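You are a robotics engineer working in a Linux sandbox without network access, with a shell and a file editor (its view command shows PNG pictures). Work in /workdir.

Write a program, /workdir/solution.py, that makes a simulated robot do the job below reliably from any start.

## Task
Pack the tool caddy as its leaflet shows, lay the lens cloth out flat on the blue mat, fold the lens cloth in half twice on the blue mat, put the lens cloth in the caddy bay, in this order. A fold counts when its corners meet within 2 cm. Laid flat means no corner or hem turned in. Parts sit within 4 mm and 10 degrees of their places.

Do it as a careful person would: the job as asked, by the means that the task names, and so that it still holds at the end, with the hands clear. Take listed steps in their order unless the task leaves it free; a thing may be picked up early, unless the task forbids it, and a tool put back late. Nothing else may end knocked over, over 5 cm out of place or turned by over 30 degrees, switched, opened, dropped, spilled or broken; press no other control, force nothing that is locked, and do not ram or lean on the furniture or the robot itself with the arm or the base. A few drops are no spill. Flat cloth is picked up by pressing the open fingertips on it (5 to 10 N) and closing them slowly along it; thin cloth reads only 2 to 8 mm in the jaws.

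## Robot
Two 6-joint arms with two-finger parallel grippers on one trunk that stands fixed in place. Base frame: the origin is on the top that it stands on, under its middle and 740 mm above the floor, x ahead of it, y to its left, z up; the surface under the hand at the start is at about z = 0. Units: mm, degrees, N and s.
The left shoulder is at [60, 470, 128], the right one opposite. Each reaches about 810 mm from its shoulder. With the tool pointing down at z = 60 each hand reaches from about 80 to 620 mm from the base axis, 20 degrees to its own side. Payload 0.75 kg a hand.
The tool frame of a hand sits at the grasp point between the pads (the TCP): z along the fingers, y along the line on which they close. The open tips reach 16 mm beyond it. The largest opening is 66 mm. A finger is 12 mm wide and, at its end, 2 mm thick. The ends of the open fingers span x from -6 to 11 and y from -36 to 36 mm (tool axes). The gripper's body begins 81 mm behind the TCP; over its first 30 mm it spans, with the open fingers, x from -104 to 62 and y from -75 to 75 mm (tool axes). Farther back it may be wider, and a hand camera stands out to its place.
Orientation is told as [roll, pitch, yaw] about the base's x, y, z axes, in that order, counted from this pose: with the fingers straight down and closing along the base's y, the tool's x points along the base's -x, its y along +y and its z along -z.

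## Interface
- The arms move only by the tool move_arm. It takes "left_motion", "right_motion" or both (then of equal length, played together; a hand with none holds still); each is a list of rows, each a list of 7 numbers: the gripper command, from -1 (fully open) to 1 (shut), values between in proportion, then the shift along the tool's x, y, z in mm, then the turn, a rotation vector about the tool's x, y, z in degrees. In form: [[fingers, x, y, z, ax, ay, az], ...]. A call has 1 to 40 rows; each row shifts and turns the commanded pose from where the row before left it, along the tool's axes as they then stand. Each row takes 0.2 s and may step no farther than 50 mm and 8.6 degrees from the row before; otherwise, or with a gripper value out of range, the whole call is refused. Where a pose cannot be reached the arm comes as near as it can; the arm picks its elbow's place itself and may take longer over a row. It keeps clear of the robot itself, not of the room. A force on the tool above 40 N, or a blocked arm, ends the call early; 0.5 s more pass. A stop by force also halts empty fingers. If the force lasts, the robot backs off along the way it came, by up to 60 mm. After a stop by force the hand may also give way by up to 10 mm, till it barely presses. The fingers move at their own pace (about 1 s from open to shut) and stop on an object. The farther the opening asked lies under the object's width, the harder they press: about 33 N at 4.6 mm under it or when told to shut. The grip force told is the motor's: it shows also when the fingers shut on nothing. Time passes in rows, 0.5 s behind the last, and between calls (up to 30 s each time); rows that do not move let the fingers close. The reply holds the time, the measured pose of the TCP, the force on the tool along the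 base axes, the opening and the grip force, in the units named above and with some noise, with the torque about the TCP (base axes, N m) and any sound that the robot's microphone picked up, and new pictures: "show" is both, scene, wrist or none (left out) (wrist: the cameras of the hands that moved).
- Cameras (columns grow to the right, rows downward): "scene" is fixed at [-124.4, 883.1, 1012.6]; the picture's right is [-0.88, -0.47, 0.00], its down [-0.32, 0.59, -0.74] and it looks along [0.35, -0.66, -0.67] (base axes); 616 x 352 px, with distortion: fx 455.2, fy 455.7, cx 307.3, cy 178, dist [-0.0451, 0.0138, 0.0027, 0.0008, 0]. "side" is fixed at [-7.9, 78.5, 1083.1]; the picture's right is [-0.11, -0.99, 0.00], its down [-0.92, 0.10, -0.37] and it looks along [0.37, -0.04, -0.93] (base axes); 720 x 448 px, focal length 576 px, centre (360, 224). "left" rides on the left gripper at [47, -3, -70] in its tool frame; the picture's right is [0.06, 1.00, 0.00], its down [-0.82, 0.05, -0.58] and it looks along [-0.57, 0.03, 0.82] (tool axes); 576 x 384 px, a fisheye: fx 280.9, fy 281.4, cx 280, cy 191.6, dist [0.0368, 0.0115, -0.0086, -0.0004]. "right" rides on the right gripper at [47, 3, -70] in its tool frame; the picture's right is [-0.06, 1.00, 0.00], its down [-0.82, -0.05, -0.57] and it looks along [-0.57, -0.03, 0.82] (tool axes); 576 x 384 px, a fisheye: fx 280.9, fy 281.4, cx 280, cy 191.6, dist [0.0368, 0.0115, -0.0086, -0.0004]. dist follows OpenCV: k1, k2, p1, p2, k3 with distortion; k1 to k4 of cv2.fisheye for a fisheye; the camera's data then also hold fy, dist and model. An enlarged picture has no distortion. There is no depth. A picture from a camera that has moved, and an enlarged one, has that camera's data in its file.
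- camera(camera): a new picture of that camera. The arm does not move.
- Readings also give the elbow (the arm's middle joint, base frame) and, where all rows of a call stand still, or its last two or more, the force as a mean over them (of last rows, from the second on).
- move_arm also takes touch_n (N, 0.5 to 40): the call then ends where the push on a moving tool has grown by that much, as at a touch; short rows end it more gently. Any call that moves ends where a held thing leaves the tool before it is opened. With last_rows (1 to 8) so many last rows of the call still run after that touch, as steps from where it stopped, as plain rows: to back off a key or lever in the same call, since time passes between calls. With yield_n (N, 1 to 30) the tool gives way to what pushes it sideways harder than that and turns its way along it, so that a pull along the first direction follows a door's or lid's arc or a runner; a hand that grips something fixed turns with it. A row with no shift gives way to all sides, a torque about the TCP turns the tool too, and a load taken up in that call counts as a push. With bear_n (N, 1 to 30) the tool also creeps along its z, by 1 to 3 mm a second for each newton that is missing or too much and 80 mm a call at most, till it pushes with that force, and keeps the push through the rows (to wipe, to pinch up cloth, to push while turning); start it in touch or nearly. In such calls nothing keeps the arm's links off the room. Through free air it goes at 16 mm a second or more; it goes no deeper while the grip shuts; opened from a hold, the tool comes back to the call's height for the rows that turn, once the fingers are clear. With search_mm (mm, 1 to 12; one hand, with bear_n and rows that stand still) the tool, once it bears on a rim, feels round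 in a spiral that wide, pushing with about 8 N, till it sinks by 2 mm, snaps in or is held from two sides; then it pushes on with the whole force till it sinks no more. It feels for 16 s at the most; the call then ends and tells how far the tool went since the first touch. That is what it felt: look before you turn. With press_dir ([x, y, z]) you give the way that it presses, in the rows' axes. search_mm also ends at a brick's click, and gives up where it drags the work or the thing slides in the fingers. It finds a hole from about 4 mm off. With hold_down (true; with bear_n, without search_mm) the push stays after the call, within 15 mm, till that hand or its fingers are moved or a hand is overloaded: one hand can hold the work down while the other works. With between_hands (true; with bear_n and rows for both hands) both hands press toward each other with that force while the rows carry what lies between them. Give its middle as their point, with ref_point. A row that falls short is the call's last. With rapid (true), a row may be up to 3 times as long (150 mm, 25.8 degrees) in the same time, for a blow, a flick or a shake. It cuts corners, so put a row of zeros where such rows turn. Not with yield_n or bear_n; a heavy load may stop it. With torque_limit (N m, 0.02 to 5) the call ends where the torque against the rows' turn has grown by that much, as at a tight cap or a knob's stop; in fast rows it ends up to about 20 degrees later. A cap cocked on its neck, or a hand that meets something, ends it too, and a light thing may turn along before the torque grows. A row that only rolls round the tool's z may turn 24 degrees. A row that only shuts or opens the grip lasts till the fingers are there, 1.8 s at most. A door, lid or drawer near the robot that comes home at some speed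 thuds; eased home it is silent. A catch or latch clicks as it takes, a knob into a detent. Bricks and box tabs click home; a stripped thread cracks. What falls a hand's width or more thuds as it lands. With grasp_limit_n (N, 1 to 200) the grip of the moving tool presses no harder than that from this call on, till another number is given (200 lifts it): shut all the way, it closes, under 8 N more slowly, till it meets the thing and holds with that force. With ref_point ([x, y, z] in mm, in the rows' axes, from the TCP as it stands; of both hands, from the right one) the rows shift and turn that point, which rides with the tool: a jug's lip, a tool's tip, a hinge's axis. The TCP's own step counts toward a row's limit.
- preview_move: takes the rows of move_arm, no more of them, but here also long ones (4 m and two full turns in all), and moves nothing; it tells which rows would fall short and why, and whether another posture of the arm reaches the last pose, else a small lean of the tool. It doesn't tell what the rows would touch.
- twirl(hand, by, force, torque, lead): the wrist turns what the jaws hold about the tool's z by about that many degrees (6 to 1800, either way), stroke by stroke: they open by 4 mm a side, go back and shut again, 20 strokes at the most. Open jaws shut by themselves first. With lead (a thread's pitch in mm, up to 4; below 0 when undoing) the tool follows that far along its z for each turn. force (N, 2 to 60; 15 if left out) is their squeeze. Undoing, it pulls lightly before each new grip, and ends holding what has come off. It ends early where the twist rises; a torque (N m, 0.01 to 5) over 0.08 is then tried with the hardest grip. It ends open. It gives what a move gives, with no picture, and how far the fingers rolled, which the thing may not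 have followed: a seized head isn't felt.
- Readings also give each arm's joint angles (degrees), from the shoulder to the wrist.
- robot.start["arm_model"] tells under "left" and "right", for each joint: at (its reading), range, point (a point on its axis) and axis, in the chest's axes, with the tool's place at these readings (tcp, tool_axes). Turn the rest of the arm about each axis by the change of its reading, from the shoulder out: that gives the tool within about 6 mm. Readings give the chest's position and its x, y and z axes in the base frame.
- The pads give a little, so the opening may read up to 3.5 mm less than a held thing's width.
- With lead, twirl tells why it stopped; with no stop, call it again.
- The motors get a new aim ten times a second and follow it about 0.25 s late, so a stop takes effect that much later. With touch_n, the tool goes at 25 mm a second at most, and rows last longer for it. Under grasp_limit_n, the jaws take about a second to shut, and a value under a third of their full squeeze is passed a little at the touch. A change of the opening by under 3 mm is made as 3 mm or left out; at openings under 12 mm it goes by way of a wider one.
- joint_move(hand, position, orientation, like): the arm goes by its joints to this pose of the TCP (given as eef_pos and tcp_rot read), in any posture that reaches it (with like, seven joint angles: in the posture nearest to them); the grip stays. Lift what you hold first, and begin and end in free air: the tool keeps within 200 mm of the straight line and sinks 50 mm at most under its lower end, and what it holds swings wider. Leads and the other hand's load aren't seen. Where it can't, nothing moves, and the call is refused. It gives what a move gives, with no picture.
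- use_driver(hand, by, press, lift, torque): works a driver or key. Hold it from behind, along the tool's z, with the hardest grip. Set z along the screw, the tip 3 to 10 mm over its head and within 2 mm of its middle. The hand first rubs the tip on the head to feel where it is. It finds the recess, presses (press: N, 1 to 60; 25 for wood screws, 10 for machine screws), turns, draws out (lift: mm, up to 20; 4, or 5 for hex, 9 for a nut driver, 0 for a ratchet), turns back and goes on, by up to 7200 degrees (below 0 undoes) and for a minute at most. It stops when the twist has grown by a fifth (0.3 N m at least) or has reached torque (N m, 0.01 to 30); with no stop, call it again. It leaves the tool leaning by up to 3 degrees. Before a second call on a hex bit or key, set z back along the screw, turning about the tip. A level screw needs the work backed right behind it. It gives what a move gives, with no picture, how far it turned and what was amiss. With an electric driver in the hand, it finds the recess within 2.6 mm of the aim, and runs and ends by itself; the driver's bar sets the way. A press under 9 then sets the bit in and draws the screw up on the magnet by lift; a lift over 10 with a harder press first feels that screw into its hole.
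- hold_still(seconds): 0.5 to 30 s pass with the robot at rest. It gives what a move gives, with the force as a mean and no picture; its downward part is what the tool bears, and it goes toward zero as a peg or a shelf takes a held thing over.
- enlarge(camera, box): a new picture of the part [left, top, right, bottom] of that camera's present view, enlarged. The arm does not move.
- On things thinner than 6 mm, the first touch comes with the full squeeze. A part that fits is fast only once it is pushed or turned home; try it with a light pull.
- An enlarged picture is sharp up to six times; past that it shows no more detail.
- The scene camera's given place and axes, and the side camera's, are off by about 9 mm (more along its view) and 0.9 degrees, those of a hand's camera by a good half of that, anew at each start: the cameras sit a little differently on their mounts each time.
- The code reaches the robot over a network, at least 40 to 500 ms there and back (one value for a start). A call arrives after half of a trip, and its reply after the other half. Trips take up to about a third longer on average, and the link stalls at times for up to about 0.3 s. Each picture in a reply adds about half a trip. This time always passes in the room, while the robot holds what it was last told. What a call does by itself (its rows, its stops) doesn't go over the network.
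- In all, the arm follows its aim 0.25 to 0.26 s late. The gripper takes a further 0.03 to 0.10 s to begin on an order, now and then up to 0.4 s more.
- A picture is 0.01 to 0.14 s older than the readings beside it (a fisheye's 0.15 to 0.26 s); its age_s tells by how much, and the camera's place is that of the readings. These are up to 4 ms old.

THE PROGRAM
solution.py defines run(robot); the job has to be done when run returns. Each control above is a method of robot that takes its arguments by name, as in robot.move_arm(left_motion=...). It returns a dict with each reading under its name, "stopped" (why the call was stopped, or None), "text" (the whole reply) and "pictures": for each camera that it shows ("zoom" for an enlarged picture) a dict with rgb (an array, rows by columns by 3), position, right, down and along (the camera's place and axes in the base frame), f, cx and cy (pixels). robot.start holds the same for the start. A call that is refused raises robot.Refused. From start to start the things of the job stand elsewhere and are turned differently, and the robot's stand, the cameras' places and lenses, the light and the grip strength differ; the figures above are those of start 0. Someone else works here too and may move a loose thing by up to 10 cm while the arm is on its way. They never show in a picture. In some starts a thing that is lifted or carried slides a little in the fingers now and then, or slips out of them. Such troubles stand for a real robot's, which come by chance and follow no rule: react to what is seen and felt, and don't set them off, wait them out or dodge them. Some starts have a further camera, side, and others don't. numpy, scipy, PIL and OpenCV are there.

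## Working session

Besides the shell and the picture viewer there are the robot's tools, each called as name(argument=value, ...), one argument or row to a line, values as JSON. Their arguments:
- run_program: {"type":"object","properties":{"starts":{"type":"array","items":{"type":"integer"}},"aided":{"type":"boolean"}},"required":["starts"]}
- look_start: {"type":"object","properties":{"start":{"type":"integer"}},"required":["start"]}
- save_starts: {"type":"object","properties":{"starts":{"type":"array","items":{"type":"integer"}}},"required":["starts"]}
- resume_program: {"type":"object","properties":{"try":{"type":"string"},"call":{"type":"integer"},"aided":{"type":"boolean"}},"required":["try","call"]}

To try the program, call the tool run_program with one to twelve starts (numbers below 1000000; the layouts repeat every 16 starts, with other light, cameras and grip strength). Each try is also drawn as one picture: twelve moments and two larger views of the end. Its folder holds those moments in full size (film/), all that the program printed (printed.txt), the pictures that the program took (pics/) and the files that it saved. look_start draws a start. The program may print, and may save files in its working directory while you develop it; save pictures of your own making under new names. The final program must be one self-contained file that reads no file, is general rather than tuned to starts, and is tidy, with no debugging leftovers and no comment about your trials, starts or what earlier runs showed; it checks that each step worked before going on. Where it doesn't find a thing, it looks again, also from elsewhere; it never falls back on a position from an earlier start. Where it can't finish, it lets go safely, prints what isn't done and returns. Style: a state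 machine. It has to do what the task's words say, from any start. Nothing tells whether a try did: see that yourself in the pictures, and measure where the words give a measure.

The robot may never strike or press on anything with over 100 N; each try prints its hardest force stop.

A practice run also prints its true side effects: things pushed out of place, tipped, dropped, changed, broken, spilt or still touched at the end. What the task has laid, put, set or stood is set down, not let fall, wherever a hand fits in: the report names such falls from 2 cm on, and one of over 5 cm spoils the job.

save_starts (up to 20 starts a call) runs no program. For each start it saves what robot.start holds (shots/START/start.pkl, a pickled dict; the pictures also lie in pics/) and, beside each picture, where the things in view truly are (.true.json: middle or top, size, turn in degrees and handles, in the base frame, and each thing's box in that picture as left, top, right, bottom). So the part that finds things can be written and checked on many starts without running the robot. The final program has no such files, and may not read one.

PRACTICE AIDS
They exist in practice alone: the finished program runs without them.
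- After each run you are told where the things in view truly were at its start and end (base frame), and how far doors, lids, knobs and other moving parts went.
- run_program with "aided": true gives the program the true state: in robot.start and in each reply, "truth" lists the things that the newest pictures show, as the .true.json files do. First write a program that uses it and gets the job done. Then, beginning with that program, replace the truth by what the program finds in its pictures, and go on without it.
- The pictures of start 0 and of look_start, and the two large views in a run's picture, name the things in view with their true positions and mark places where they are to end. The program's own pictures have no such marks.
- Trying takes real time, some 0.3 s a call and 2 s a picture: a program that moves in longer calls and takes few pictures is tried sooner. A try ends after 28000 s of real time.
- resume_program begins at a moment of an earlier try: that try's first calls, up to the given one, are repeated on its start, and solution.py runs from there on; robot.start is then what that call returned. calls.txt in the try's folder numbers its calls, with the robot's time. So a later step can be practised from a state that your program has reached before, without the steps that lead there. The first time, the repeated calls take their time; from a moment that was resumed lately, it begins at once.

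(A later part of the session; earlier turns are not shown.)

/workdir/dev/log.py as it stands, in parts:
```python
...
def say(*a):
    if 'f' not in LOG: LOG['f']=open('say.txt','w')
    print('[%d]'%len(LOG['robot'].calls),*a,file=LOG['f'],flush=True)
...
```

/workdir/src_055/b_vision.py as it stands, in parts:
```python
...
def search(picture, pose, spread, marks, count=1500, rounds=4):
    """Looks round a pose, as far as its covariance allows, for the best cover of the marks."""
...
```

```bash
cd /workdir; grep -v why runs/055_start134/say.txt | sed -n 32,75p | cut -c1-210; cat src/i_hands.py
```

```text
[54]     lead r 193,-352,48 o0.0 F1,0,1 | 106,-159,1 23,-331,3 241,-430,4 242,-343,28 open 0.54 top 37
[57]     nudge 191,-354,1 -40,-22,0 tip 153,-373,49 | 108,-160,1 21,-327,2 201,-443,2 238,-347,31 open 0.55 top 32
[57] << lift  t=234 cpu=3.5
[57] >> look_again
[62]   overview area 0.606 in view 0.72 | true 108,-160,1 21,-327,2 201,-443,2 238,-347,31 open 0.55 top 32
[62] << look_again  t=256 cpu=1.4
[62] >> lift
[62]   plan 0 [('l', 1, 28)]
[62]   plan None False
[62]   plan None False
[62]   plan None False
[62]   plan None False
[62]   plan 0 [('l', 1, 40), ('r', -1, 24)]
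[66]     lead l 123,-197,52 o32.0 F0,4,0 r 184,-268,47 o32.0 F-1,-1,-1 | 108,-160,1 21,-327,2 201,-443,2 238,-347,31 open 0.55 top 32
[69]     press l F0,9,7 off [ 1.4 -6.9  0. ] tilt [ 0.2 -1.1] r F-4,-6,14 off [0.4 1.1 0.9] tilt [0.3 0. ]
[71]   call move_arm stopped: stopped in row 3 (right hand): the held thing left the tool; the commanded pose is now the
[71]     lead l 131,-206,18 o2.3 F0,4,0 r 185,-268,16 o0.0 F-1,0,0 | 120,-155,22 21,-327,2 201,-443,2 234,-346,33 open 0.53 top 33
[71]     pinch l at 113,-209,1 G41 o2.3 r at 178,-282,1 G41 o0.0
[73]     lead r 183,-267,47 o32.0 F0,0,-1 | 120,-155,23 21,-327,2 201,-443,2 234,-346,33 open 0.53 top 33
[76]     press r F-5,-5,11 off [2.5 2.  1.1] tilt [ 0.2 -0. ]
[78]     lead r 181,-271,20 o2.0 F-2,2,-1 | 123,-156,21 21,-327,2 202,-444,4 231,-345,30 open 0.50 top 32
[78]     pinch r at 176,-286,1 G41 o2.0
[80]     lead l 159,-148,251 o2.3 F-1,2,-3 r 173,-230,254 o2.0 F1,2,2 | 185,-109,242 157,-147,64 175,-273,24 175,-275,197 open 0.15 top 261
[80] << lift  t=322 cpu=5.2
[80] >> lay
[80]   plan 0 [('l', 1, 8), ('r', -1, 16)]
[81]   call move_arm stopped: stopped in row 13 (right hand): the arm was blocked (hand on the other arm); the commanded
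[81]     lead l 146,98,279 o2.0 F-2,11,-5 r 156,4,273 o2.0 F3,0,5 | 174,128,271 136,122,70 136,3,43 147,-52,218 open 0.13 top 287
[82]   call move_arm stopped: stopped in row 4 (right hand): the force on the tool passed its limit at 46 N (the reading
[82]     lead l 141,161,278 o2.2 F-1,34,12 r 160,51,272 o2.0 F2,-40,-9 | 
[83]   call move_arm stopped: stopped in row 4 (right hand): the force on the tool passed its limit at 40 N (the reading
[83]     lead l 142,159,286 o2.2 F-3,29,13 r 154,59,279 o2.0 F3,-39,-14 | 
[84]   call move_arm stopped: stopped in row 4 (right hand): the force on the tool passed its limit at 40 N (the reading
[84]     lead l 139,177,274 o2.2 F-3,23,13 r 155,66,269 o2.0 F2,-35,-16 | 
[85]     lead l 140,183,271 o2.8 F-3,18,13 r 154,65,266 o2.0 F2,-30,-14 | 
[86]     lead l 141,186,268 o2.2 F-4,17,7 r 152,59,262 o2.0 F5,-13,-2 | 
[87]     lead l 142,184,266 o2.6 F-3,13,9 r 150,50,264 o2.0 F1,-23,-11 | 
[88]   call move_arm stopped: stopped in row 4 (left hand): the held thing left the tool; the commanded pose is now the 
[88]     lead l 143,185,262 o0.1 F-3,6,5 r 149,43,261 o2.0 F5,5,1 | 
[89]     lead l 144,186,257 o0.1 F-2,2,3 r 146,36,261 o2.0 F4,8,4 | 
[90]     lead l 144,185,255 o0.1 F1,-1,3 r 144,29,260 o2.0 F2,10,5 | 
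[91]     lead l 144,186,253 o0.1 F1,-1,2 r 145,22,262 o2.0 F2,10,4 | 
[92]     lead l 144,186,254 o0.1 F-2,4,-4 r 145,14,261 o2.0 F2,9,4 | 
[93]     lead l 145,184,254 o0.1 F0,1,0 r 144,6,260 o2.0 F2,9,4 | 


# ---------------------------------------------------------------- handling the cloth

HOVER = 45.0


def along(angle):
    """Level unit vector of a heading."""
    return about_z(angle)[:, 0]


def at_height(point, height):
    return np.array([point[0], point[1], height], float)


@dataclass
class Station:
    """A place for the middle of the fingertips, and the height of their lowest corner."""

    point: np.ndarray
    way: float                  # heading of the line on which the fingers close
    roll: float = 0.0           # of the fingers toward that heading
    opening: float = 0.0
    firm: bool = False          # the hand may not tilt any further to get there
    most_lean: float = 90.0
    lean_cost: float = 1.0

    def raised(self, height):
        return replace(self, point=self.point + height * UP)


def joined(*parts):
    """Tracks made of the given pieces, one after the other."""
    return {arm: [station for part in parts for station in part[arm]] for arm in parts[0]}


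def first(tracks, count=1):
    return {arm: track[:count] for arm, track in tracks.items()}


def ending_together(tracks):
    """Tracks of which the shorter waits at its first station."""
    count = max(map(len, tracks.values()))
    return {arm: (track[:1] * count + track)[-count:] for arm, track in tracks.items()}


@dataclass
class Hold:
    """How a hand holds the cloth: to which side of the closing line its camera looks, and its lean that way."""

    arm: Arm
    side: int
    lean: float

    def pose(self, station):
        yaw = station.way + 90 * self.side
        outward = unit(((station.point - self.arm.shoulder) @ about_z(yaw))[:2])
        lean = np.clip(self.lean, -station.most_lean, station.most_lean)
        for extra in range(0, 1 if station.firm else 41, 2):
            pose = fingers_at(station.point, yaw, lean + 0.6 * extra * outward[0],
                              extra * outward[1] - self.side * station.roll, station.opening)
            if self.arm.at_ease(pose):
                break
        return pose


@dataclass
class Pinch:
    """The inner finger presses on the cloth and stays; the outer one sweeps the cloth up against it."""

    anchor: np.ndarray          # under the inner finger, at the height of the outer one
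    way: float                  # heading from the outer finger to the inner one
    width: float
    depth: float                # of the anchor from the cloth's edge
    aside: float = 0.0          # how far to the left of a corner it lies, if it is near one
    stack: float = 0.0          # how much higher the inner finger lies
    draw: float = 0.0           # how far the inner finger first draws the upper layer back from the edge

    @classmethod
    def at_edge(cls, point, way, depth, aside, stack, draw=0.0):
        """The pinch that begins with the outer finger beside the cloth, so that it gathers all layers."""
        return cls(point + about_z(way) @ (depth, aside, 0), way, depth + 9 + 3 * (not aside and not draw), depth, aside, stack, draw)

    @classmethod
    def on_top(cls, outline, near, way, reach=60):
        """The pinch nearest to a point at which both fingertips come down on the cloth; None if there is none."""
        middles, half = near + level(grid(span(reach, 2), span(reach, 2)), 0), 16 * along(way)
        middles = middles[np.minimum(outline.depth(middles - half), outline.depth(middles + half)) > 9]
        if not len(middles):
            return None
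        return cls(middles[np.linalg.norm(middles - near, axis=1).argmin()] + half, way, 32.0, 41.0)

    @property
    def middle(self):
        return self.anchor - along(self.way) * self.width / 2

    @property
    def held(self):
        """How much cloth lies between the fingertips and the hem."""
        return self.depth + 0.7 * self.draw

    def margins(self, outline):
        """The depth and the place aside that this pinch has on an outline."""
        inward, left = along(self.way), along(self.way + 90)
        depth = (self.anchor - outline.edge(self.anchor, -inward)) @ inward
        if not self.aside:
            return np.array([depth, 0.0])
        middle = self.anchor - inward * min(self.width, depth) / 2 * (not self.draw)
        return np.array([depth, (middle - outline.edge(middle, -np.sign(self.aside) * left)) @ left])

    def fitted(self, outline, deeper=0.0):
        """The same pinch, set at its depth and its place aside on an outline."""
        pinch = replace(self, anchor=self.anchor + np.sign(self.aside) * 8 * along(self.way + 90),
                        width=self.width + deeper, depth=self.depth + deeper)
        for _ in range(3):
            shift = (pinch.depth, pinch.aside) - pinch.margins(outline)
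            pinch = replace(pinch, anchor=pinch.anchor + about_z(self.way)[:, :2] @ shift)
        return pinch if np.linalg.norm(pinch.anchor - self.anchor) < 20 else self

    def station(self, share=0.0, lift=0.0):
        """The fingers when they have closed by a share of the way."""
        width = self.width * (1 - share)
        slope = self.stack / max(width, 12.0)
        middle = self.anchor - along(self.way) * width / 2 * np.sqrt(1 - slope ** 2)
        return Station(middle + lift * UP, self.way, np.degrees(np.arcsin(slope)), width, firm=lift < HOVER,
                       lean_cost=8 if self.draw else 1)

    def shifted(self, inward):
        return replace(self, anchor=self.anchor + inward * along(self.way))

    def on_mat(self, mat):
        """The pinch, shortened so that the outer finger does not begin beside the mat and catch on its edge."""
        outer = apply(inverse(mat), self.anchor - self.width * along(self.way))
        beyond = max(0.0, np.abs(outer[:2]).max() + 4 - MAT_HALF) * bool(self.stack)
        deeper = max(0.0, beyond - 8)
        return replace(self.shifted(deeper), width=self.width - beyond + deeper, depth=self.depth + deeper)

    def opened(self, by):
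        """The pinch when the inner finger has drawn the upper layer that far back."""
        return replace(self.shifted(by), width=self.width + by)

    @property
    def drawing(self):
        """The stations from the first touch until the upper layer is drawn back."""
        return [replace(self.opened(min(by, self.draw)), stack=1.0).station() for by in np.arange(0, self.draw + 8, 4.0) if self.draw]

    @property
    def sweeping(self):
        """The stations from there until the fingers are shut.

        Where the outer finger bears the whole push, the hand trails, and its command leads by as much.
        """
        leading = self.opened(self.draw).shifted(6.0 * bool(self.draw))
        return [leading.station(share) for share in [*np.linspace(0, 1, int(leading.width / 4.5) + 1), 1, 1]]

    @property
    def lifted(self):
        """The shut fingers just off the table."""
        return self.shifted(self.draw if self.stack else -self.width / 2).station(1.0, 16)

    @property
    def stations(self):
        return [self.station(), self.opened(self.draw).station(1.0), self.station(lift=HOVER)]


@dataclass
class Stroke:
    """One fingertip holds the upper layer down; the other slides away from it and smooths that layer."""

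    end: np.ndarray             # where the cloth's edge is to lie, at the height of what it lies on
    way: float
    layers: int

    def station(self, width, lift=0.0):
        slope = 0.3 * LAYER * self.layers / max(width, 20.0)
        middle = self.end + along(self.way) * (10 - WIDEST + width / 2) + (0.55 * LAYER * self.layers + lift) * UP
        return Station(middle, self.way, np.degrees(np.arcsin(slope)), width, firm=True)

    @property
    def stations(self):
        return [self.station(12, HOVER), self.station(12), self.station(WIDEST), self.station(WIDEST, HOVER)]



def arm_gap(first, second):
    """Least distance between two arms, each given as (arm, tool pose, opening)."""
    forearms = []
    for arm, pose, _ in (first, second):
        joints = arm.calibration.joints(arm.side, pose)
        way = (about_z(joints[0]) @ about_y(joints[1] + joints[2]))[:, 2]
        forearms.append(pose[:3, 3] - HAND_LENGTH * pose[:3, 2] - np.linspace(0, FOREARM, 11)[:, None] * way)
    solids = [hand_solids(pose, opening) for _, pose, opening in (first, second)]
    return min(clearance(hand_points(*first[1:]), solids[1]), clearance(forearms[0], solids[1]) - 32,
               clearance(forearms[1], solids[0]) - 32,
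               np.linalg.norm(forearms[0][:, None] - forearms[1], axis=2).min() - 64)


class Hands:
    """Plans and plays what one hand, or both together, do with the cloth.

    A track is a list of stations; the tracks of both hands are equally long.
    """

    def __init__(self, place, large, small):
        self.place, self.large, self.small = place, large, small
        self.holds = {}

    def _options(self, arm, track, sides):
        """The holds with which an arm reaches all of a track, with their cost and poses."""
        for side, lean in itertools.product(sides, span(40, 4)):
            hold, poses = Hold(arm, side, lean), []
            for station in track:
                poses.append(hold.pose(station))
                if not arm.at_ease(poses[-1]):
                    break
            else:
                twists = [arm.twist(pose) for pose in poses]
                if np.abs(twists).max() < 163 and np.abs(np.diff(twists)).max() < 100:
                    tilt = max(180 - tilt_of(pose) for pose in poses)
                    yield track[0].lean_cost * lean ** 2 + tilt ** 2 / 2 + abs(twists[0]), hold, poses

    def _room(self, arm, track, poses):
        return min(min(hand_gap(pose, station.opening, self.large, self.small) + 6, arm.foot_gap(pose, station.opening),
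                       apply(pose, HAND_POINTS)[:, 2].min() - 4) for station, pose in zip(track, poses))

    def plan(self, *choices, sides=None):
        """Chooses the easiest holds for any of some sets of tracks, and tells for which; None if there are none."""
        plans = [(sum(option[0] for option in options), number, options) for number, tracks in enumerate(choices)
                 for options in itertools.product(*(self._options(arm, track, (sides[arm],) if sides else (1, -1))
                                                    for arm, track in tracks.items()))]
        plans.sort(key=lambda plan: plan[0])
        room = {}
        for margin in (18, 12, 7):
            for _, number, options in plans:
                tracks = choices[number]
                for _, hold, poses in options:
                    if id(hold) not in room:
                        room[id(hold)] = self._room(hold.arm, tracks[hold.arm], poses)
                if min(room[id(hold)] for _, hold, _ in options) < margin:
                    continue
                moments = zip(*([(hold.arm, pose, station.opening) for station, pose in zip(tracks[hold.arm], poses)]
                                for _, hold, poses in options))
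                if len(options) == 1 or all(arm_gap(*moment) > margin for moment in moments):
                    self.holds = {hold.arm: hold for _, hold, _ in options}
                    return number
        return None

    def lead(self, tracks, pace=18.0, shifts=None, **options):
        """Leads the hands along their tracks; where they press on something, shifted, and one row to a station."""
        paths = {arm: [arm.pose] for arm in tracks}
        grips = {arm: [arm.grip] for arm in tracks}
        for stations in zip(*tracks.values()):
            goals = {arm: (moved(self.holds[arm].pose(station), shifts[arm] if shifts else 0),
                           1 - 2 * station.opening / WIDEST) for arm, station in zip(tracks, stations)}
            count = 1 if shifts else max(max(len(arm.line(paths[arm][-1], pose, pace)), int(abs(grip - grips[arm][-1]) / 0.4))
                                         for arm, (pose, grip) in goals.items())
            for arm, (pose, grip) in goals.items():
                paths[arm] += arm.line(paths[arm][-1], pose, pace, count=count)
                grips[arm] += np.linspace(grips[arm][-1], grip, count + 1)[1:].tolist()
        return self.place.follow({arm: path[1:] for arm, path in paths.items()}, free=not shifts,
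                                 grips={arm: values[1:] for arm, values in grips.items()}, **options)

    def reach(self, stations):
        """Brings the hands to stations above the cloth, and gives the picture of each."""
        for arm, station in stations.items():
            pose = self.holds[arm].pose(station)
            arm.set_opening(station.opening)
            if np.linalg.norm(step_between(arm.pose, pose)) > 100:
                back = unit((arm.shoulder - station.point) * (1, 1, 0)) * 50 * (len(stations) > 1)
                self.place.travel(arm, arm.eased(moved(pose, back + 50 * UP)))
        self.lead({arm: [station] for arm, station in stations.items()}, 25, look=True)
        return {arm: self.place.look(arm) for arm in stations}

    def choose(self, track):
        """The nearest hand that can follow a track alone, with the other one out of its way; None if neither can."""
        place = self.place
        for arm in sorted((place.left, place.right), key=lambda arm: np.linalg.norm(arm.tip - track[0].point)):
            if self.plan({arm: track}) is not None:
                place.make_room(arm, track[0].point)
                return arm
        return None

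    def slide(self, arm, track):
        """Presses the fingertips on the cloth, and draws it along with them."""
        self.reach({arm: track[0].raised(HOVER)})
        self.lead({arm: [track[0].raised(2)]}, 10)
        path = arm.through([self.holds[arm].pose(station) for station in track[1:]], 10)
        self.place.follow({arm: [arm.pose] * 6 + path}, free=False, look=True, bear_n=4, press_dir=(-arm.pose[2, :3]).tolist())
        arm.lose_aim()
        self.place.move(arm, raised(arm.pose, HOVER), pace=10, free=False)

    def nudge(self, start, shift):
        """Draws a point of the upper layer along with shut fingers."""
        for firm, shoulder in itertools.product((True, False), (self.place.left.shoulder, self.place.right.shoulder)):
            track = [Station(point, heading(start - shoulder) + 90, firm=firm) for point in (start, start + shift)]
            arm = self.choose(track)
            if arm:
                return self.slide(arm, track)

    def press(self, tracks, force):
        """Presses the fingertips on the cloth. Gives the shift with which each hand's command keeps that up."""
        self.lead({arm: [station.raised(6)] for arm, (station,) in tracks.items()}, 10)
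        self.lead(tracks, shifts={arm: -(1 + 3 / arm.stiffness) * UP for arm in tracks})
        shifts = {arm: (arm.pose - self.holds[arm].pose(station))[:3, 3]
                  - np.clip(4.0, force / arm.stiffness, 12 / arm.stiffness) * UP for arm, (station,) in tracks.items()}
        self.lead(tracks, shifts=shifts)
        return shifts

    def pinch(self, pinches):
        """Gathers the cloth between the fingers and lifts it a little."""
        tracks = {arm: pinch.drawing + pinch.sweeping for arm, pinch in pinches.items()}
        shifts = self.press(first(tracks), 9.0)
        if any(pinch.stack for pinch in pinches.values()):
            self.lead(ending_together(tracks), shifts=shifts)
            # A layer that slides under the inner finger wedges the jaws: that finger has to bear more of the push.
            again = {arm: pinch.sweeping[::-1] + replace(pinch, stack=pinch.stack - 0.7).sweeping
                     for arm, pinch in pinches.items() if arm.opening > 7.3}
            if again:
                self.lead(ending_together(again), shifts=shifts)
        else:
            self.place.grip(list(pinches), 0, rows=7)
        self.lead({arm: [pinch.lifted] for arm, pinch in pinches.items()}, 8, look=True)

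    def wipe(self, tracks, force):
        """Presses the fingertips on the cloth, leads them along their tracks there, and lifts them."""
        self.lead(tracks, shifts=self.press(first(tracks), force))
        self.lead({arm: [track[-1].raised(HOVER)] for arm, track in tracks.items()}, 9, look=True)

    def smooth(self, stroke):
        """Plays a stroke, if a hand can get there."""
        arm = self.choose(stroke.stations)
        if arm:
            self.reach({arm: stroke.station(12).raised(HOVER)})
            self.wipe({arm: [stroke.station(width) for width in np.linspace(12, WIDEST, 13)]}, 6.0)

    @property
    def holding(self):
        """The hands that have cloth between their shut fingers."""
        return [arm for arm in self.holds if arm.grip > 0.9 and 0.9 < arm.opening < 12]

    def withdraw(self):
        """Lifts the hands and takes them apart."""
        paths = {}
        for arm in self.holds:
            up = arm.eased(raised(arm.pose, max(10.0, 120 - arm.pose[2, 3])))
            back = arm.eased(moved(up, unit((arm.shoulder - up[:3, 3]) * (1, 1, 0)) * 50 + 20 * UP))
            paths[arm] = arm.line(arm.pose, up, 0, count=4) + arm.line(up, back, 0, count=2)
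        self.place.follow(paths)
```

```bash
cd /workdir; cat tmp/f1s.py; python3 tmp/f1s.py 055 | cut -c1-220; awk '/>> fold_once/,/<< check_first_fold/' runs/055_start135/say.txt | grep -v why | cut -c1-200
```

```text
import sys,glob,re,numpy as np
def C(line):
    m=re.search(r'(-?\d+,-?\d+,-?\d+ ){4}open',line)
    return m and np.array([list(map(int,p.split(','))) for p in m[0].split()[:4]],float)
V=lambda t:np.array(list(map(int,t.split(','))),float)
R=[]
for d in sorted(glob.glob('runs/'+sys.argv[1]+'*')):
    L=[l for l in open(d+'/say.txt') if 'why' not in l]
    ii=[i for i,l in enumerate(L) if '>> fold_once' in l]
    if not ii: continue
    i=ii[-1]; c=C([l for l in L[:i] if 'overview' in l][-1]); k=np.argsort(c[:,0]); n,f=k[:2],k[2:]; order=[n[c[n,1].argmax()],f[c[f,1].argmax()],f[c[f,1].argmin()],n[c[n,1].argmin()]]
    S=L[i:]; j=next((j for j,l in enumerate(S) if 'overview' in l),None)
    if j is None: continue
    e=C(S[j])[order]; c=c[order]; S=S[:j]
    if np.linalg.norm(e[3]-e[0])>50: continue
    def fr(c):
        u=(c[1]-c[0])[:2]; u/=np.linalg.norm(u); return np.array([u,[-u[1],u[0]]])
    A=fr(c); B=fr(e)
    sk=[A@(c[3]-c[0])[:2],A@(c[2]-c[1])[:2]]; r=[B@(e[3]-e[0])[:2],B@(e[2]-e[1])[:2]]
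    leads=[l for l in S if 'lead ' in l and ' r ' in l and ' l ' in l]
    if len(leads)<4: continue
    land=leads[-2]; cl=C(land)[order]; tips=np.array([V(re.search(r' l (\S+)',land)[1]),V(re.search(r' r (\S+)',land)[1])]); near=tips[:,0].argmin(); tips=tips[[near,1-near]]
    Bl=fr(cl); t=[Bl@(tips[0]-cl[0])[:2],Bl@(tips[1]-cl[1])[:2]]; h=[Bl@(cl[3]-tips[0])[:2],Bl@(cl[2]-tips[1])[:2]]
    yaw=lambda A:np.degrees(np.arctan2(A[0,1],A[0,0]))
    f=lambda v:'%3.0f,%3.0f'%tuple(v)
    print(d[5:8],d[-2:],'lr'[near],'yaw %4.1f %4.1f'%(yaw(A),yaw(B)),'len %3.0f %3.0f'%(np.linalg.norm(c[1]-c[0]),np.linalg.norm(e[1]-e[0])),'skew %3.0f %3.0f wid %3.0f %3.0f'%(sk[0][0],sk[1][0],-sk[0][1],-sk[1][1]),'| tip',f(t[0]),f(t[1]),'| c-tip',f(h[0]),f(h[1]),'| F1',f(r[0]),'%2.0f'%(e[3,2]-e[0,2]),f(r[1]),'%2.0f'%(e[2,2]-e[1,2]))
    R.append([sk[0][0],sk[1][0],*t[0],*t[1],*r[0],*r[1]])
R=np.array(R); print(R.mean(0).round(1),R.std(0).round(1)); print(np.corrcoef(R.T)[6:].round(2))
055 29 l yaw -2.6 -3.6 len 240 240 skew  13   6 wid 246 244 | tip  21,-25  -8,-15 | c-tip  -5, -0   4, -2 | F1   9,-13 11  -1,  6  5
055 30 l yaw -2.6 -0.2 len 240 239 skew  11   3 wid 241 243 | tip  22,-18  -9,-18 | c-tip -10, -1   8,  9 | F1   9, -4  8   7, -8  0
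055 31 r yaw  0.5 -3.6 len 242 238 skew   6  -4 wid 245 246 | tip  16,-18 -13,-17 | c-tip -15, -2  12, -0 | F1  -3, -5  9  -1,  4  9
055 32 r yaw  2.4  4.1 len 242 237 skew   3  -3 wid 246 239 | tip  14,-21 -15,-22 | c-tip -13, -0  10, -1 | F1   3,  2 12   5,-13 11
055 33 r yaw  4.2  4.8 len 244 239 skew -11 -14 wid 235 239 | tip  -0,-13 -19,-16 | c-tip -16, -2   4, -0 | F1 -11,  4 10 -14, -7  5
055 34 l yaw -8.5 -3.9 len 236 235 skew  21  21 wid 245 228 | tip  22,-20  -2,-10 | c-tip  -9, -1  12, -3 | F1  10, -3 10   8,  7 15
055 35 r yaw -2.9 -1.2 len 240 239 skew  22  21 wid 247 230 | tip  21,-17  -5,-12 | c-tip  -7, -1  14,  0 | F1  12, -2 14  11,  3 11
055 36 r yaw  1.7  3.6 len 239 238 skew  -6 -12 wid 242 246 | tip   7,-13 -17,-24 | c-tip  -5, -3  12, -1 | F1  -2, 11  6  -3, -3  8
055 37 r yaw -0.7 -2.4 len 244 240 skew  27  14 wid 233 231 | tip  19,-16  -0,-11 | c-tip  -9, -1   7,  0 | F1  13, -4 16   8,  6  9
055 38 l yaw -0.2 -0.2 len 239 239 skew -10 -17 wid 243 240 | tip   9,-13 -14,-14 | c-tip -13, -0  -8, -4 | F1  -7, -0  0 -12,  3 -2
055 39 r yaw -2.8 -1.2 len 245 240 skew  17  10 wid 242 233 | tip  22,-17  -5,-13 | c-tip  -6, -0   0, -3 | F1  11, -5 15   4,  7  3
055 40 l yaw -7.9 -7.2 len 240 239 skew  17  10 wid 246 236 | tip  13,-22 -17, -8 | c-tip -14, -2   8, -1 | F1  -4, -9 12  -7, 21  8
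[  9.1   3.   15.5 -17.7 -10.4 -15.    3.4  -2.4   0.3   2.2] [12.3 12.5  6.9  3.5  6.1  4.5  8.   6.   7.7  8.7]
[[ 0.84  0.81  0.9  -0.4   0.91  0.28  1.   -0.41  0.91  0.1 ]
 [-0.62 -0.55 -0.63  0.74 -0.43 -0.65 -0.41  1.   -0.2  -0.58]
 [ 0.77  0.76  0.83 -0.34  0.78  0.1   0.91 -0.2   1.   -0.08]
 [ 0.52  0.48  0.27 -0.29  0.25  0.81  0.1  -0.58 -0.08  1.  ]]
[281] >> fold_once
[281]   plan 1 [('r', 1, 0), ('l', -1, 16)]
[284]     lead r 256,16,48 o36.4 F0,-1,-2 l 469,24,49 o36.8 F0,1,0 | 233,255,8 473,243,3 482,12,5 243,7,3 open 0.95 top 12
[284]     fitted [ 1.  -1.5] G28 aside -12
[284]     fitted [-1.5  1. ] G28 aside 12
[287]     press r F-1,-2,16 off [ 0.2  0.5 -0.1] tilt [0.2 0.2] l F-4,2,20 off [-1.2 -1.2  1.5] tilt [ 0.1 -0.1]
[288]     swept r o1.8 l o3.1
[289]     lead r 257,34,20 o1.8 F1,2,0 l 468,43,21 o2.1 F-7,8,-1 | 234,254,7 475,241,3 482,43,19 250,34,19 open 0.88 top 37
[289]     pinch r at 257,34,2 G28 o1.8 l at 469,45,2 G28 o2.1
[290]     lead r 250,6,50 o1.8 F-1,-1,-1 l 460,5,51 o2.1 F-6,8,-2 | 227,121,7 465,112,3 473,4,49 243,6,50 open 0.59 top 65
[291]     lead r 247,103,13 o1.8 F-3,-8,-1 l 459,103,10 o2.1 F-1,1,-1 | 226,121,7 464,115,4 473,103,7 240,102,12 open 0.47 top 30
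[292]     lead r 247,118,51 o27.6 F2,7,2 l 459,120,47 o28.0 F0,0,-1 | 226,120,5 464,115,3 471,112,19 240,104,17 open 0.51 top 19
[293]   plan 0 [('r', 1, -32)]
[295]     lead r 245,80,51 o12.6 F0,0,-1 | 226,120,5 464,115,3 471,112,19 240,104,17 open 0.51 top 19
[298]     press r F-1,-5,7 off [ 1.7  4.4 -0.5] tilt [0.6 0.2]
[300]     lead r 246,108,51 o65.8 F-1,-5,-1 | 225,120,4 464,115,3 471,112,19 237,118,18 open 0.51 top 19
[300]     stroke layers 2 end 247,130,2 | 225,120,4 237,118,18
[300]   plan None False
[300]   plan 0 [('l', -1, 0)]
[303]     lead l 461,82,48 o12.2 F5,-5,1 | 225,120,4 464,115,3 471,112,19 237,118,18 open 0.51 top 19
[306]     press l F-9,9,6 off [ 2.7 -3.2  1.3] tilt [ 0.3 -0.5]
[308]     lead l 459,107,50 o65.8 F5,-6,1 | 225,120,4 464,115,3 475,118,14 237,118,18 open 0.52 top 18
[308]     stroke layers 2 end 459,132,2 | 464,115,3 475,118,14
[309] << fold_once  t=848 cpu=3.4
[309] >> check_first_fold
[312]   overview area 0.530 in view 1.00 | true 225,120,4 464,115,3 475,118,14 237,118,18 open 0.52 top 18
[312]     miss 7,0,0 at 448,94,-3 lower 346,117 90.5
[312] << check_first_fold shape 352,64 0.0 [248.9 125.6] t=864 cpu=1.0
```

```bash
cd /workdir; cat > tmp/sk.py <<'E'
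import sys,glob,re,numpy as np
def C(line):
    m=re.search(r'(-?\d+,-?\d+,-?\d+ ){4}open',line)
    return m and np.array([list(map(int,p.split(','))) for p in m[0].split()[:4]],float)
V=lambda t:np.array(list(map(int,t.split(','))),float)
R=[]
for pre in sys.argv[1:]:
  for d in sorted(glob.glob('runs/'+pre+'*')):
    try: L=[l for l in open(d+'/say.txt') if 'why' not in l]
    except: continue
    ii=[i for i,l in enumerate(L) if '>> fold_once' in l]
    if not ii: continue
    i=ii[-1]
    ov=[l for l in L[:i] if 'overview' in l]
    if not ov or C(ov[-1]) is None: continue
    c=C(ov[-1]); k=np.argsort(c[:,0]); n,f=k[:2],k[2:]; order=[n[c[n,1].argmax()],f[c[f,1].argmax()],f[c[f,1].argmin()],n[c[n,1].argmin()]]
    S=L[i:]; j=next((j for j,l in enumerate(S) if 'overview' in l),None)
    if j is None: continue
    e=C(S[j])[order]; c=c[order]; S=S[:j]
    if np.linalg.norm(e[3]-e[0])>40 or np.linalg.norm(e[2]-e[1])>40: continue
    def fr(c):
        u=(c[1]-c[0])[:2]; u/=np.linalg.norm(u); return np.array([u,[-u[1],u[0]]])
    A=fr(c); B=fr(e); yaw=lambda A:np.degrees(np.arctan2(A[0,1],A[0,0]))
    sk=(A@(c[3]-c[0])[:2]+A@(c[2]-c[1])[:2])[0]/2; r=[B@(e[3]-e[0])[:2],B@(e[2]-e[1])[:2]]
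    s=(r[0][0]+r[1][0])/2; rot=(r[1][1]-r[0][1])/2
    wid=np.linalg.norm((c[3]-c[0])[:2])-np.linalg.norm((c[2]-c[1])[:2])
    # direction of the side edges, and of the drag
    side=((c[3]+c[2])-(c[0]+c[1]))[:2]/2; sidex=side[0]
    dx=346-(c[0,0]+c[1,0])/2; dl=((e[0]+e[1])-(c[0]+c[1]))[:2]/2
    hy=np.degrees(np.arctan2(*(c[2]-c[3])[1::-1]))
    turns=sum('>> turn_over' in l for l in L[:i])
    R.append([sk,wid,sidex,dx,yaw(A),hy,dl[0],dl[1],yaw(B),s,rot,s+rot])
    print(d[5:8],d[-3:],turns,' '.join('%5.0f'%v for v in R[-1]), ' diag %.0f %.0f'%(np.linalg.norm((c[3]-c[1])[:2]),np.linalg.norm((c[2]-c[0])[:2])))
R=np.array(R); np.set_printoptions(suppress=True,precision=2,linewidth=200)
print('sk wid sidex dx yawL yawR dlx dly yawB s rot tot'); print(R.mean(0)); print(R.std(0))
for name,col in (('s',9),('rot',10),('tot',11),('dlx',6)):
  for cols in ([0],[0,1],[0,1,3],[0,1,2,3]):
    X=np.c_[R[:,cols],np.ones(len(R))]; w=np.linalg.lstsq(X,R[:,col],rcond=None)[0]; print(name,cols,w,'res %.1f'%(R[:,col]-X@w).std())
E
python3 tmp/sk.py 046 047 048 054 055
```

```text
046 t68 2     6    -6     2    -0    -1    -3    12  -133    -6    -9     7    -1  diag 334 348
046 t70 1    14     8    12    -1    -0     1    -6  -134    -3     0    17    17  diag 332 345
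046 t71 1    11     0     0    -6    -3    -3    -8  -142    -2    -7     7     0  diag 332 347
046 t72 1    14     2    16    -0     0     1   -10  -134    -3    -8    12     5  diag 331 349
046 t73 1     8     4     0    -0    -2    -1   -12  -148    -1   -13    10    -3  diag 340 349
046 t74 2    19    11    10    -2    -2     1   -28  -133    -0    -1     7     6  diag 329 347
046 t75 1    11    12     4   -14    -2     1   -15  -130    -3   -11     9    -1  diag 337 344
046 t76 2   -14     1    -3   -10     3     3    -4  -134     1    -7    -2   -10  diag 349 328
046 t77 1     4    -6   -23   -18    -6    -8   -18  -150    -0     9    -5     4  diag 335 345
046 t78 1     8    -1   -13    -6    -5    -5   -12  -142     0   -16   -11   -27  diag 334 345
046 t79 1    11     1    13    -2     0     1     1  -136    -4    -8     9     1  diag 331 345
047 t80 1     8     5    -8    -2    -4    -3    17  -140    -5    -3     5     2  diag 339 347
047 t81 1     9    -5    -1    -5    -2    -4    -2  -145    -3     4     4     8  diag 333 349
047 t82 1    13     6     6   -15    -2    -0    -6  -135    -4     2     8     9  diag 334 349
047 t83 2     6    -3   -10   -18    -4    -5    -2  -146    -6     2     9    12  diag 331 342
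047 t84 1    13     9    15     0     0     3    15  -126    -6    -0     8     8  diag 334 345
047 t85 2     7     5    -2     2    -2    -1     4  -138     0     8     3    12  diag 338 344
047 t86 1    15    -4    -1    -2    -4    -5     4  -135    -2    -3     5     2  diag 323 347
047 t87 1    13    10   -22   -17    -8    -6    -9  -150    -2    -4     5     1  diag 338 349
047 t88 1     9     7   -20   -22    -7    -5   -12  -149    -3     4     2     6  diag 335 343
047 t89 1     8    -1   -17    -4    -6    -6     0  -146    -4     3    -0     2  diag 333 345
047 t90 1     8    -4     2     2    -1    -2     2  -135    -3     1    12    13  diag 335 349
047 t91 1     6     0   -15   -10    -5    -5     2  -145    -3     4     0     4  diag 337 345
048 101 2     5     2    -2    -4    -2    -1    -2  -144    -2     1     0     1  diag 339 344
048 102 2     9    -5   -12    -4    -5    -6    -4  -148    -1     3     0     4  diag 333 349
048 103 1    -1    -1     2    -7     0     0     3  -140    -4    -4     3    -0  diag 339 339
048 116 1    13     7    -4    -6    -4    -2     3  -148    -4     0     6     7  diag 336 349
048 t92 1     3     0    15    12     3     3    15  -136    -1     1     4     5  diag 337 341
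048 t93 1    10     3    -4   -13    -3    -3     0  -146    -5    -1     4     4  diag 335 346
048 t95 2    -8     4    -0    -6     2     3     0  -138     2     4    -7    -3  diag 348 334
048 t96 7     8    22    34    -4     7    12     7  -169     0    -7    -0    -7  diag 331 327
048 t97 0     2    10    -4    12    -1     1   -11  -156     7   -10    -2   -12  diag 342 338
048 t98 2     4    -6    -2    -8    -1    -3     0  -140    -3    11     0    11  diag 334 345
048 t99 1     5     0     0    -5    -1    -1     8  -140    -4     5    -1     3  diag 337 344
054 117 2    10     9    -4     0    -3    -1    -3  -140    -1     0    -0    -0  diag 338 345
054 118 1    11    11     6    -9    -1     1    -4  -135    -2     3     3     6  diag 332 341
054 119 1     7     4   -16    -9    -5    -4    -5  -144    -2    -2     5     3  diag 339 345
054 120 1     3    -2    -1    -5    -1    -1     4  -143    -3    -2     2     0  diag 338 344
054 121 1    14     6    -1    -3    -4    -2     1  -135    -4     4     2     6  diag 331 347
054 122 2     8    -3    -0     0    -2    -3     0  -140    -3     1     5     6  diag 335 348
054 123 1    12     1    12   -14    -0     0    -8  -137     1     4    -3     1  diag 330 347
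054 124 1     7    -4    12     4     1     0    13  -134    -5    -1     6     5  diag 334 347
054 125 2    19    14     4   -16    -4    -0    -8  -144    -4    -0     8     8  diag 332 349
054 127 1    13    15     4    -9    -2     1    -5  -134    -3     4    -1     2  diag 336 344
054 128 1    10     1     1    -8    -2    -2     2  -142    -3    11    -0    11  diag 332 346
055 129 2    10     2    -2    -4    -3    -2     0  -145    -4     4    10    13  diag 334 347
055 130 1     7    -2    -4   -10    -3    -3   -14  -137    -0     8    -2     6  diag 332 344
055 131 1     1    -1     3     0     0     0    11  -140    -4    -2     5     3  diag 340 342
055 132 0    -0     7    10    18     2     4    10  -152     4     4    -8    -3  diag 343 338
055 133 8   -13    -4     5     8     4     3   -12  -122     5   -12    -5   -18  diag 347 331
055 134 3    21    16   -14    -4    -9    -5    -0  -152    -4     9     5    14  diag 326 344
055 135 1    21    17    10    -7    -3     1    -8  -132    -1    11     2    14  diag 330 348
055 136 2    -9    -4    -2   -12     2     1    -6  -136     4    -3    -7   -10  diag 344 334
055 137 1    20     3    18     1    -1    -0    -4  -122    -2    10     5    16  diag 318 346
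055 138 2   -13     3   -14    -4    -0     0    -2  -140    -0   -10     1    -8  diag 348 327
055 139 1    14    10     2   -18    -3    -0   -12  -132    -1     7     6    13  diag 333 346
055 140 1    14    11   -20   -14    -8    -5    -8  -132    -7    -5    15    10  diag 332 344
sk wid sidex dx yawL yawR dlx dly yawB s rot tot
[   7.75    3.48   -0.44   -5.19   -1.94   -1.12   -2.21 -140.05   -2.08   -0.06    3.22    3.16]
[ 7.72  6.55 10.91  7.61  2.93  3.24  8.71  8.04  2.71  6.42  5.6   8.07]
s [0] [ 0.27 -2.13] res 6.1
s [0, 1] [ 0.33 -0.16 -2.05] res 6.0
s [0, 1, 3] [ 0.31 -0.16 -0.1  -2.43] res 6.0
s [0, 1, 2, 3] [ 0.31 -0.16 -0.01 -0.1  -2.43] res 6.0
rot [0] [0.37 0.32] res 4.8
rot [0, 1] [ 0.4  -0.06  0.35] res 4.8
rot [0, 1, 3] [ 0.4  -0.06  0.02  0.42] res 4.8
rot [0, 1, 2, 3] [ 0.39 -0.08  0.05 -0.02  0.41] res 4.8
tot [0] [ 0.64 -1.81] res 6.4
tot [0, 1] [ 0.73 -0.22 -1.7 ] res 6.2
tot [0, 1, 3] [ 0.71 -0.22 -0.08 -2.01] res 6.2
tot [0, 1, 2, 3] [ 0.7  -0.24  0.04 -0.11 -2.02] res 6.2
dlx [0] [-0.18 -0.85] res 8.6
dlx [0, 1] [-0.1  -0.19 -0.75] res 8.5
dlx [0, 1, 3] [-0.02 -0.18  0.46  0.99] res 7.8
dlx [0, 1, 2, 3] [-0.04 -0.21  0.1   0.4   0.97] res 7.7
```

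```bash
cd /workdir; diff src_054/j_cloth.py src/j_cloth.py | head -60; cat > tmp/sk2.py <<'E'
import sys,glob,re,numpy as np
def C(line):
    m=re.search(r'(-?\d+,-?\d+,-?\d+ ){4}open',line)
    return m and np.array([list(map(int,p.split(','))) for p in m[0].split()[:4]],float)
for pre in sys.argv[1:]:
  for d in sorted(glob.glob('runs/'+pre+'*')):
    out=[];state=None
    for l in open(d+'/say.txt'):
        m=re.search(r'>> (\w+)',l)
        if m:
            state=m[1]
            if state in('lay','turn_over','smooth'): out.append(state[0].upper())
        c=C(l)
        if 'overview' in l and state=='inspect' and c is not None:
            k=np.argsort(c[:,0]); n,f=k[:2],k[2:]; o=[n[c[n,1].argmax()],f[c[f,1].argmax()],f[c[f,1].argmin()],n[c[n,1].argmin()]]
            e=c[o]; out.append('%s:%+d'%(''.join(map(str,o)),(np.linalg.norm((e[2]-e[0])[:2])-np.linalg.norm((e[3]-e[1])[:2]))/1.41))
    print(d[5:8],d[-3:],' '.join(out))
E
python3 tmp/sk2.py 054 055
```

```text
10,11c10
<     CATCH = 25, 50, 6
<     FIRST_ASIDE = 12
---
>     CATCH = 28, 50, 10
17c16
<     FIRST_OVERSHOOT, SECOND_OVERSHOOT = 7.5, -1.0     # how far beyond the free hem a hem is laid: it springs back
---
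>     FIRST_OVERSHOOT, SECOND_OVERSHOOT = 7.5, 6.0     # how far beyond the free hem a hem is laid: it springs back
103,104c102,104
<         spots = np.vstack([np.linspace(*(pinch.shifted(inward).anchor for pinch in self.pinches.values()), 12) for inward in (0, 6)])
<         return len(self.hands.holding) == 2 and all(cloth_at(self.place.look(arm), spots).sum() < 3 for arm in self.pinches)
---
>         under = upright(*self.left.tip[:2], self.pinches[self.left].way, MAT_TOP)
>         behind = apply(under, level(grid((-16, -18, -20), (14, 18, 22)), 0))
>         return len(self.hands.holding) == 2 and cloth_at(self.place.look(self.left), behind).mean() < 0.5
355c355
<             pinches = {arm: Pinch.at_edge(at_height(outline.corner(way, side).point, MAT_TOP), way, 28, self.FIRST_ASIDE * side, 1.5)
---
>             pinches = {arm: Pinch.at_edge(at_height(outline.corner(way, side).point, MAT_TOP), way, 28, 12 * side, 1.5)
414c414
<         goal = hem @ upright(self.SECOND_OVERSHOOT, -np.clip(narrower + 4, 0, 12))
---
>         goal = hem @ upright(self.SECOND_OVERSHOOT, -np.clip(narrower + 7, 2, 14))
054 117 L 1032:-62 T 1032:-39 T 0123:+11 S 0123:+5
054 118 L 1032:-25 T 0123:+7 S 0123:+6 S 0123:+5
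054 119 L 1032:-43 T 0123:+8 S 0123:+4
054 120 L 1032:-8 T 0123:+4
054 121 L 1032:-25 T 0123:+11
054 122 L 1032:-25 T 1032:-6 T 0123:+9
054 123 L 1032:-27 T 0123:+12
054 124 L 1032:-32 T 0123:+8
054 125 L 1032:-15 T 1032:-36 T 0123:+12
054 126 
054 127 L 1032:-38 T 0123:+13 S 0123:+5
054 128 L 1032:-37 T 0123:+9
055 129 L 1032:-66 T 1032:-42 T 0123:+10 S 0123:+8
055 130 L 1032:-54 T 0123:+8
055 131 L 1032:-5 T 0123:+1
055 132 L 1032:-11 S 1032:-8 S 1032:-3
055 133 L 1032:-66 T 3120:+20 T 3120:+2 T 0123:+133 T 0123:+123 T 2013:-48 T 3012:+28 T 0321:+7 T 3012:-10
055 134 L 1032:+57 T 1032:+34 T 1032:+54 T 0123:+12
055 135 L 1032:-33 T 0123:+12 S 0123:+6 S 0123:+13
055 136 L 1032:+0 T 0123:+39 T 1032:-7
055 137 L 1032:-74 T 0123:+30 S 0123:+29 S 0123:+19
055 138 L 1032:-16 T 0123:+48 T 1032:-14
055 139 L 1032:-27 T 0123:+9 S 0123:+8
055 140 L 1032:-22 T 0123:+15 S 0123:+8
```

```bash
cd /workdir; grep -l square_up src_*/j_cloth.py; grep -c "square_up" runs/04[6-8]*/say.txt | grep -v ":0" | head -20
```

```text
src_046/j_cloth.py
runs/046_start68/say.txt:2
runs/046_start69/say.txt:2
runs/046_start70/say.txt:2
runs/046_start71/say.txt:2
runs/046_start72/say.txt:2
runs/046_start74/say.txt:2
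runs/046_start75/say.txt:2
runs/046_start76/say.txt:2
runs/046_start77/say.txt:2
runs/046_start78/say.txt:2
runs/046_start79/say.txt:2
```

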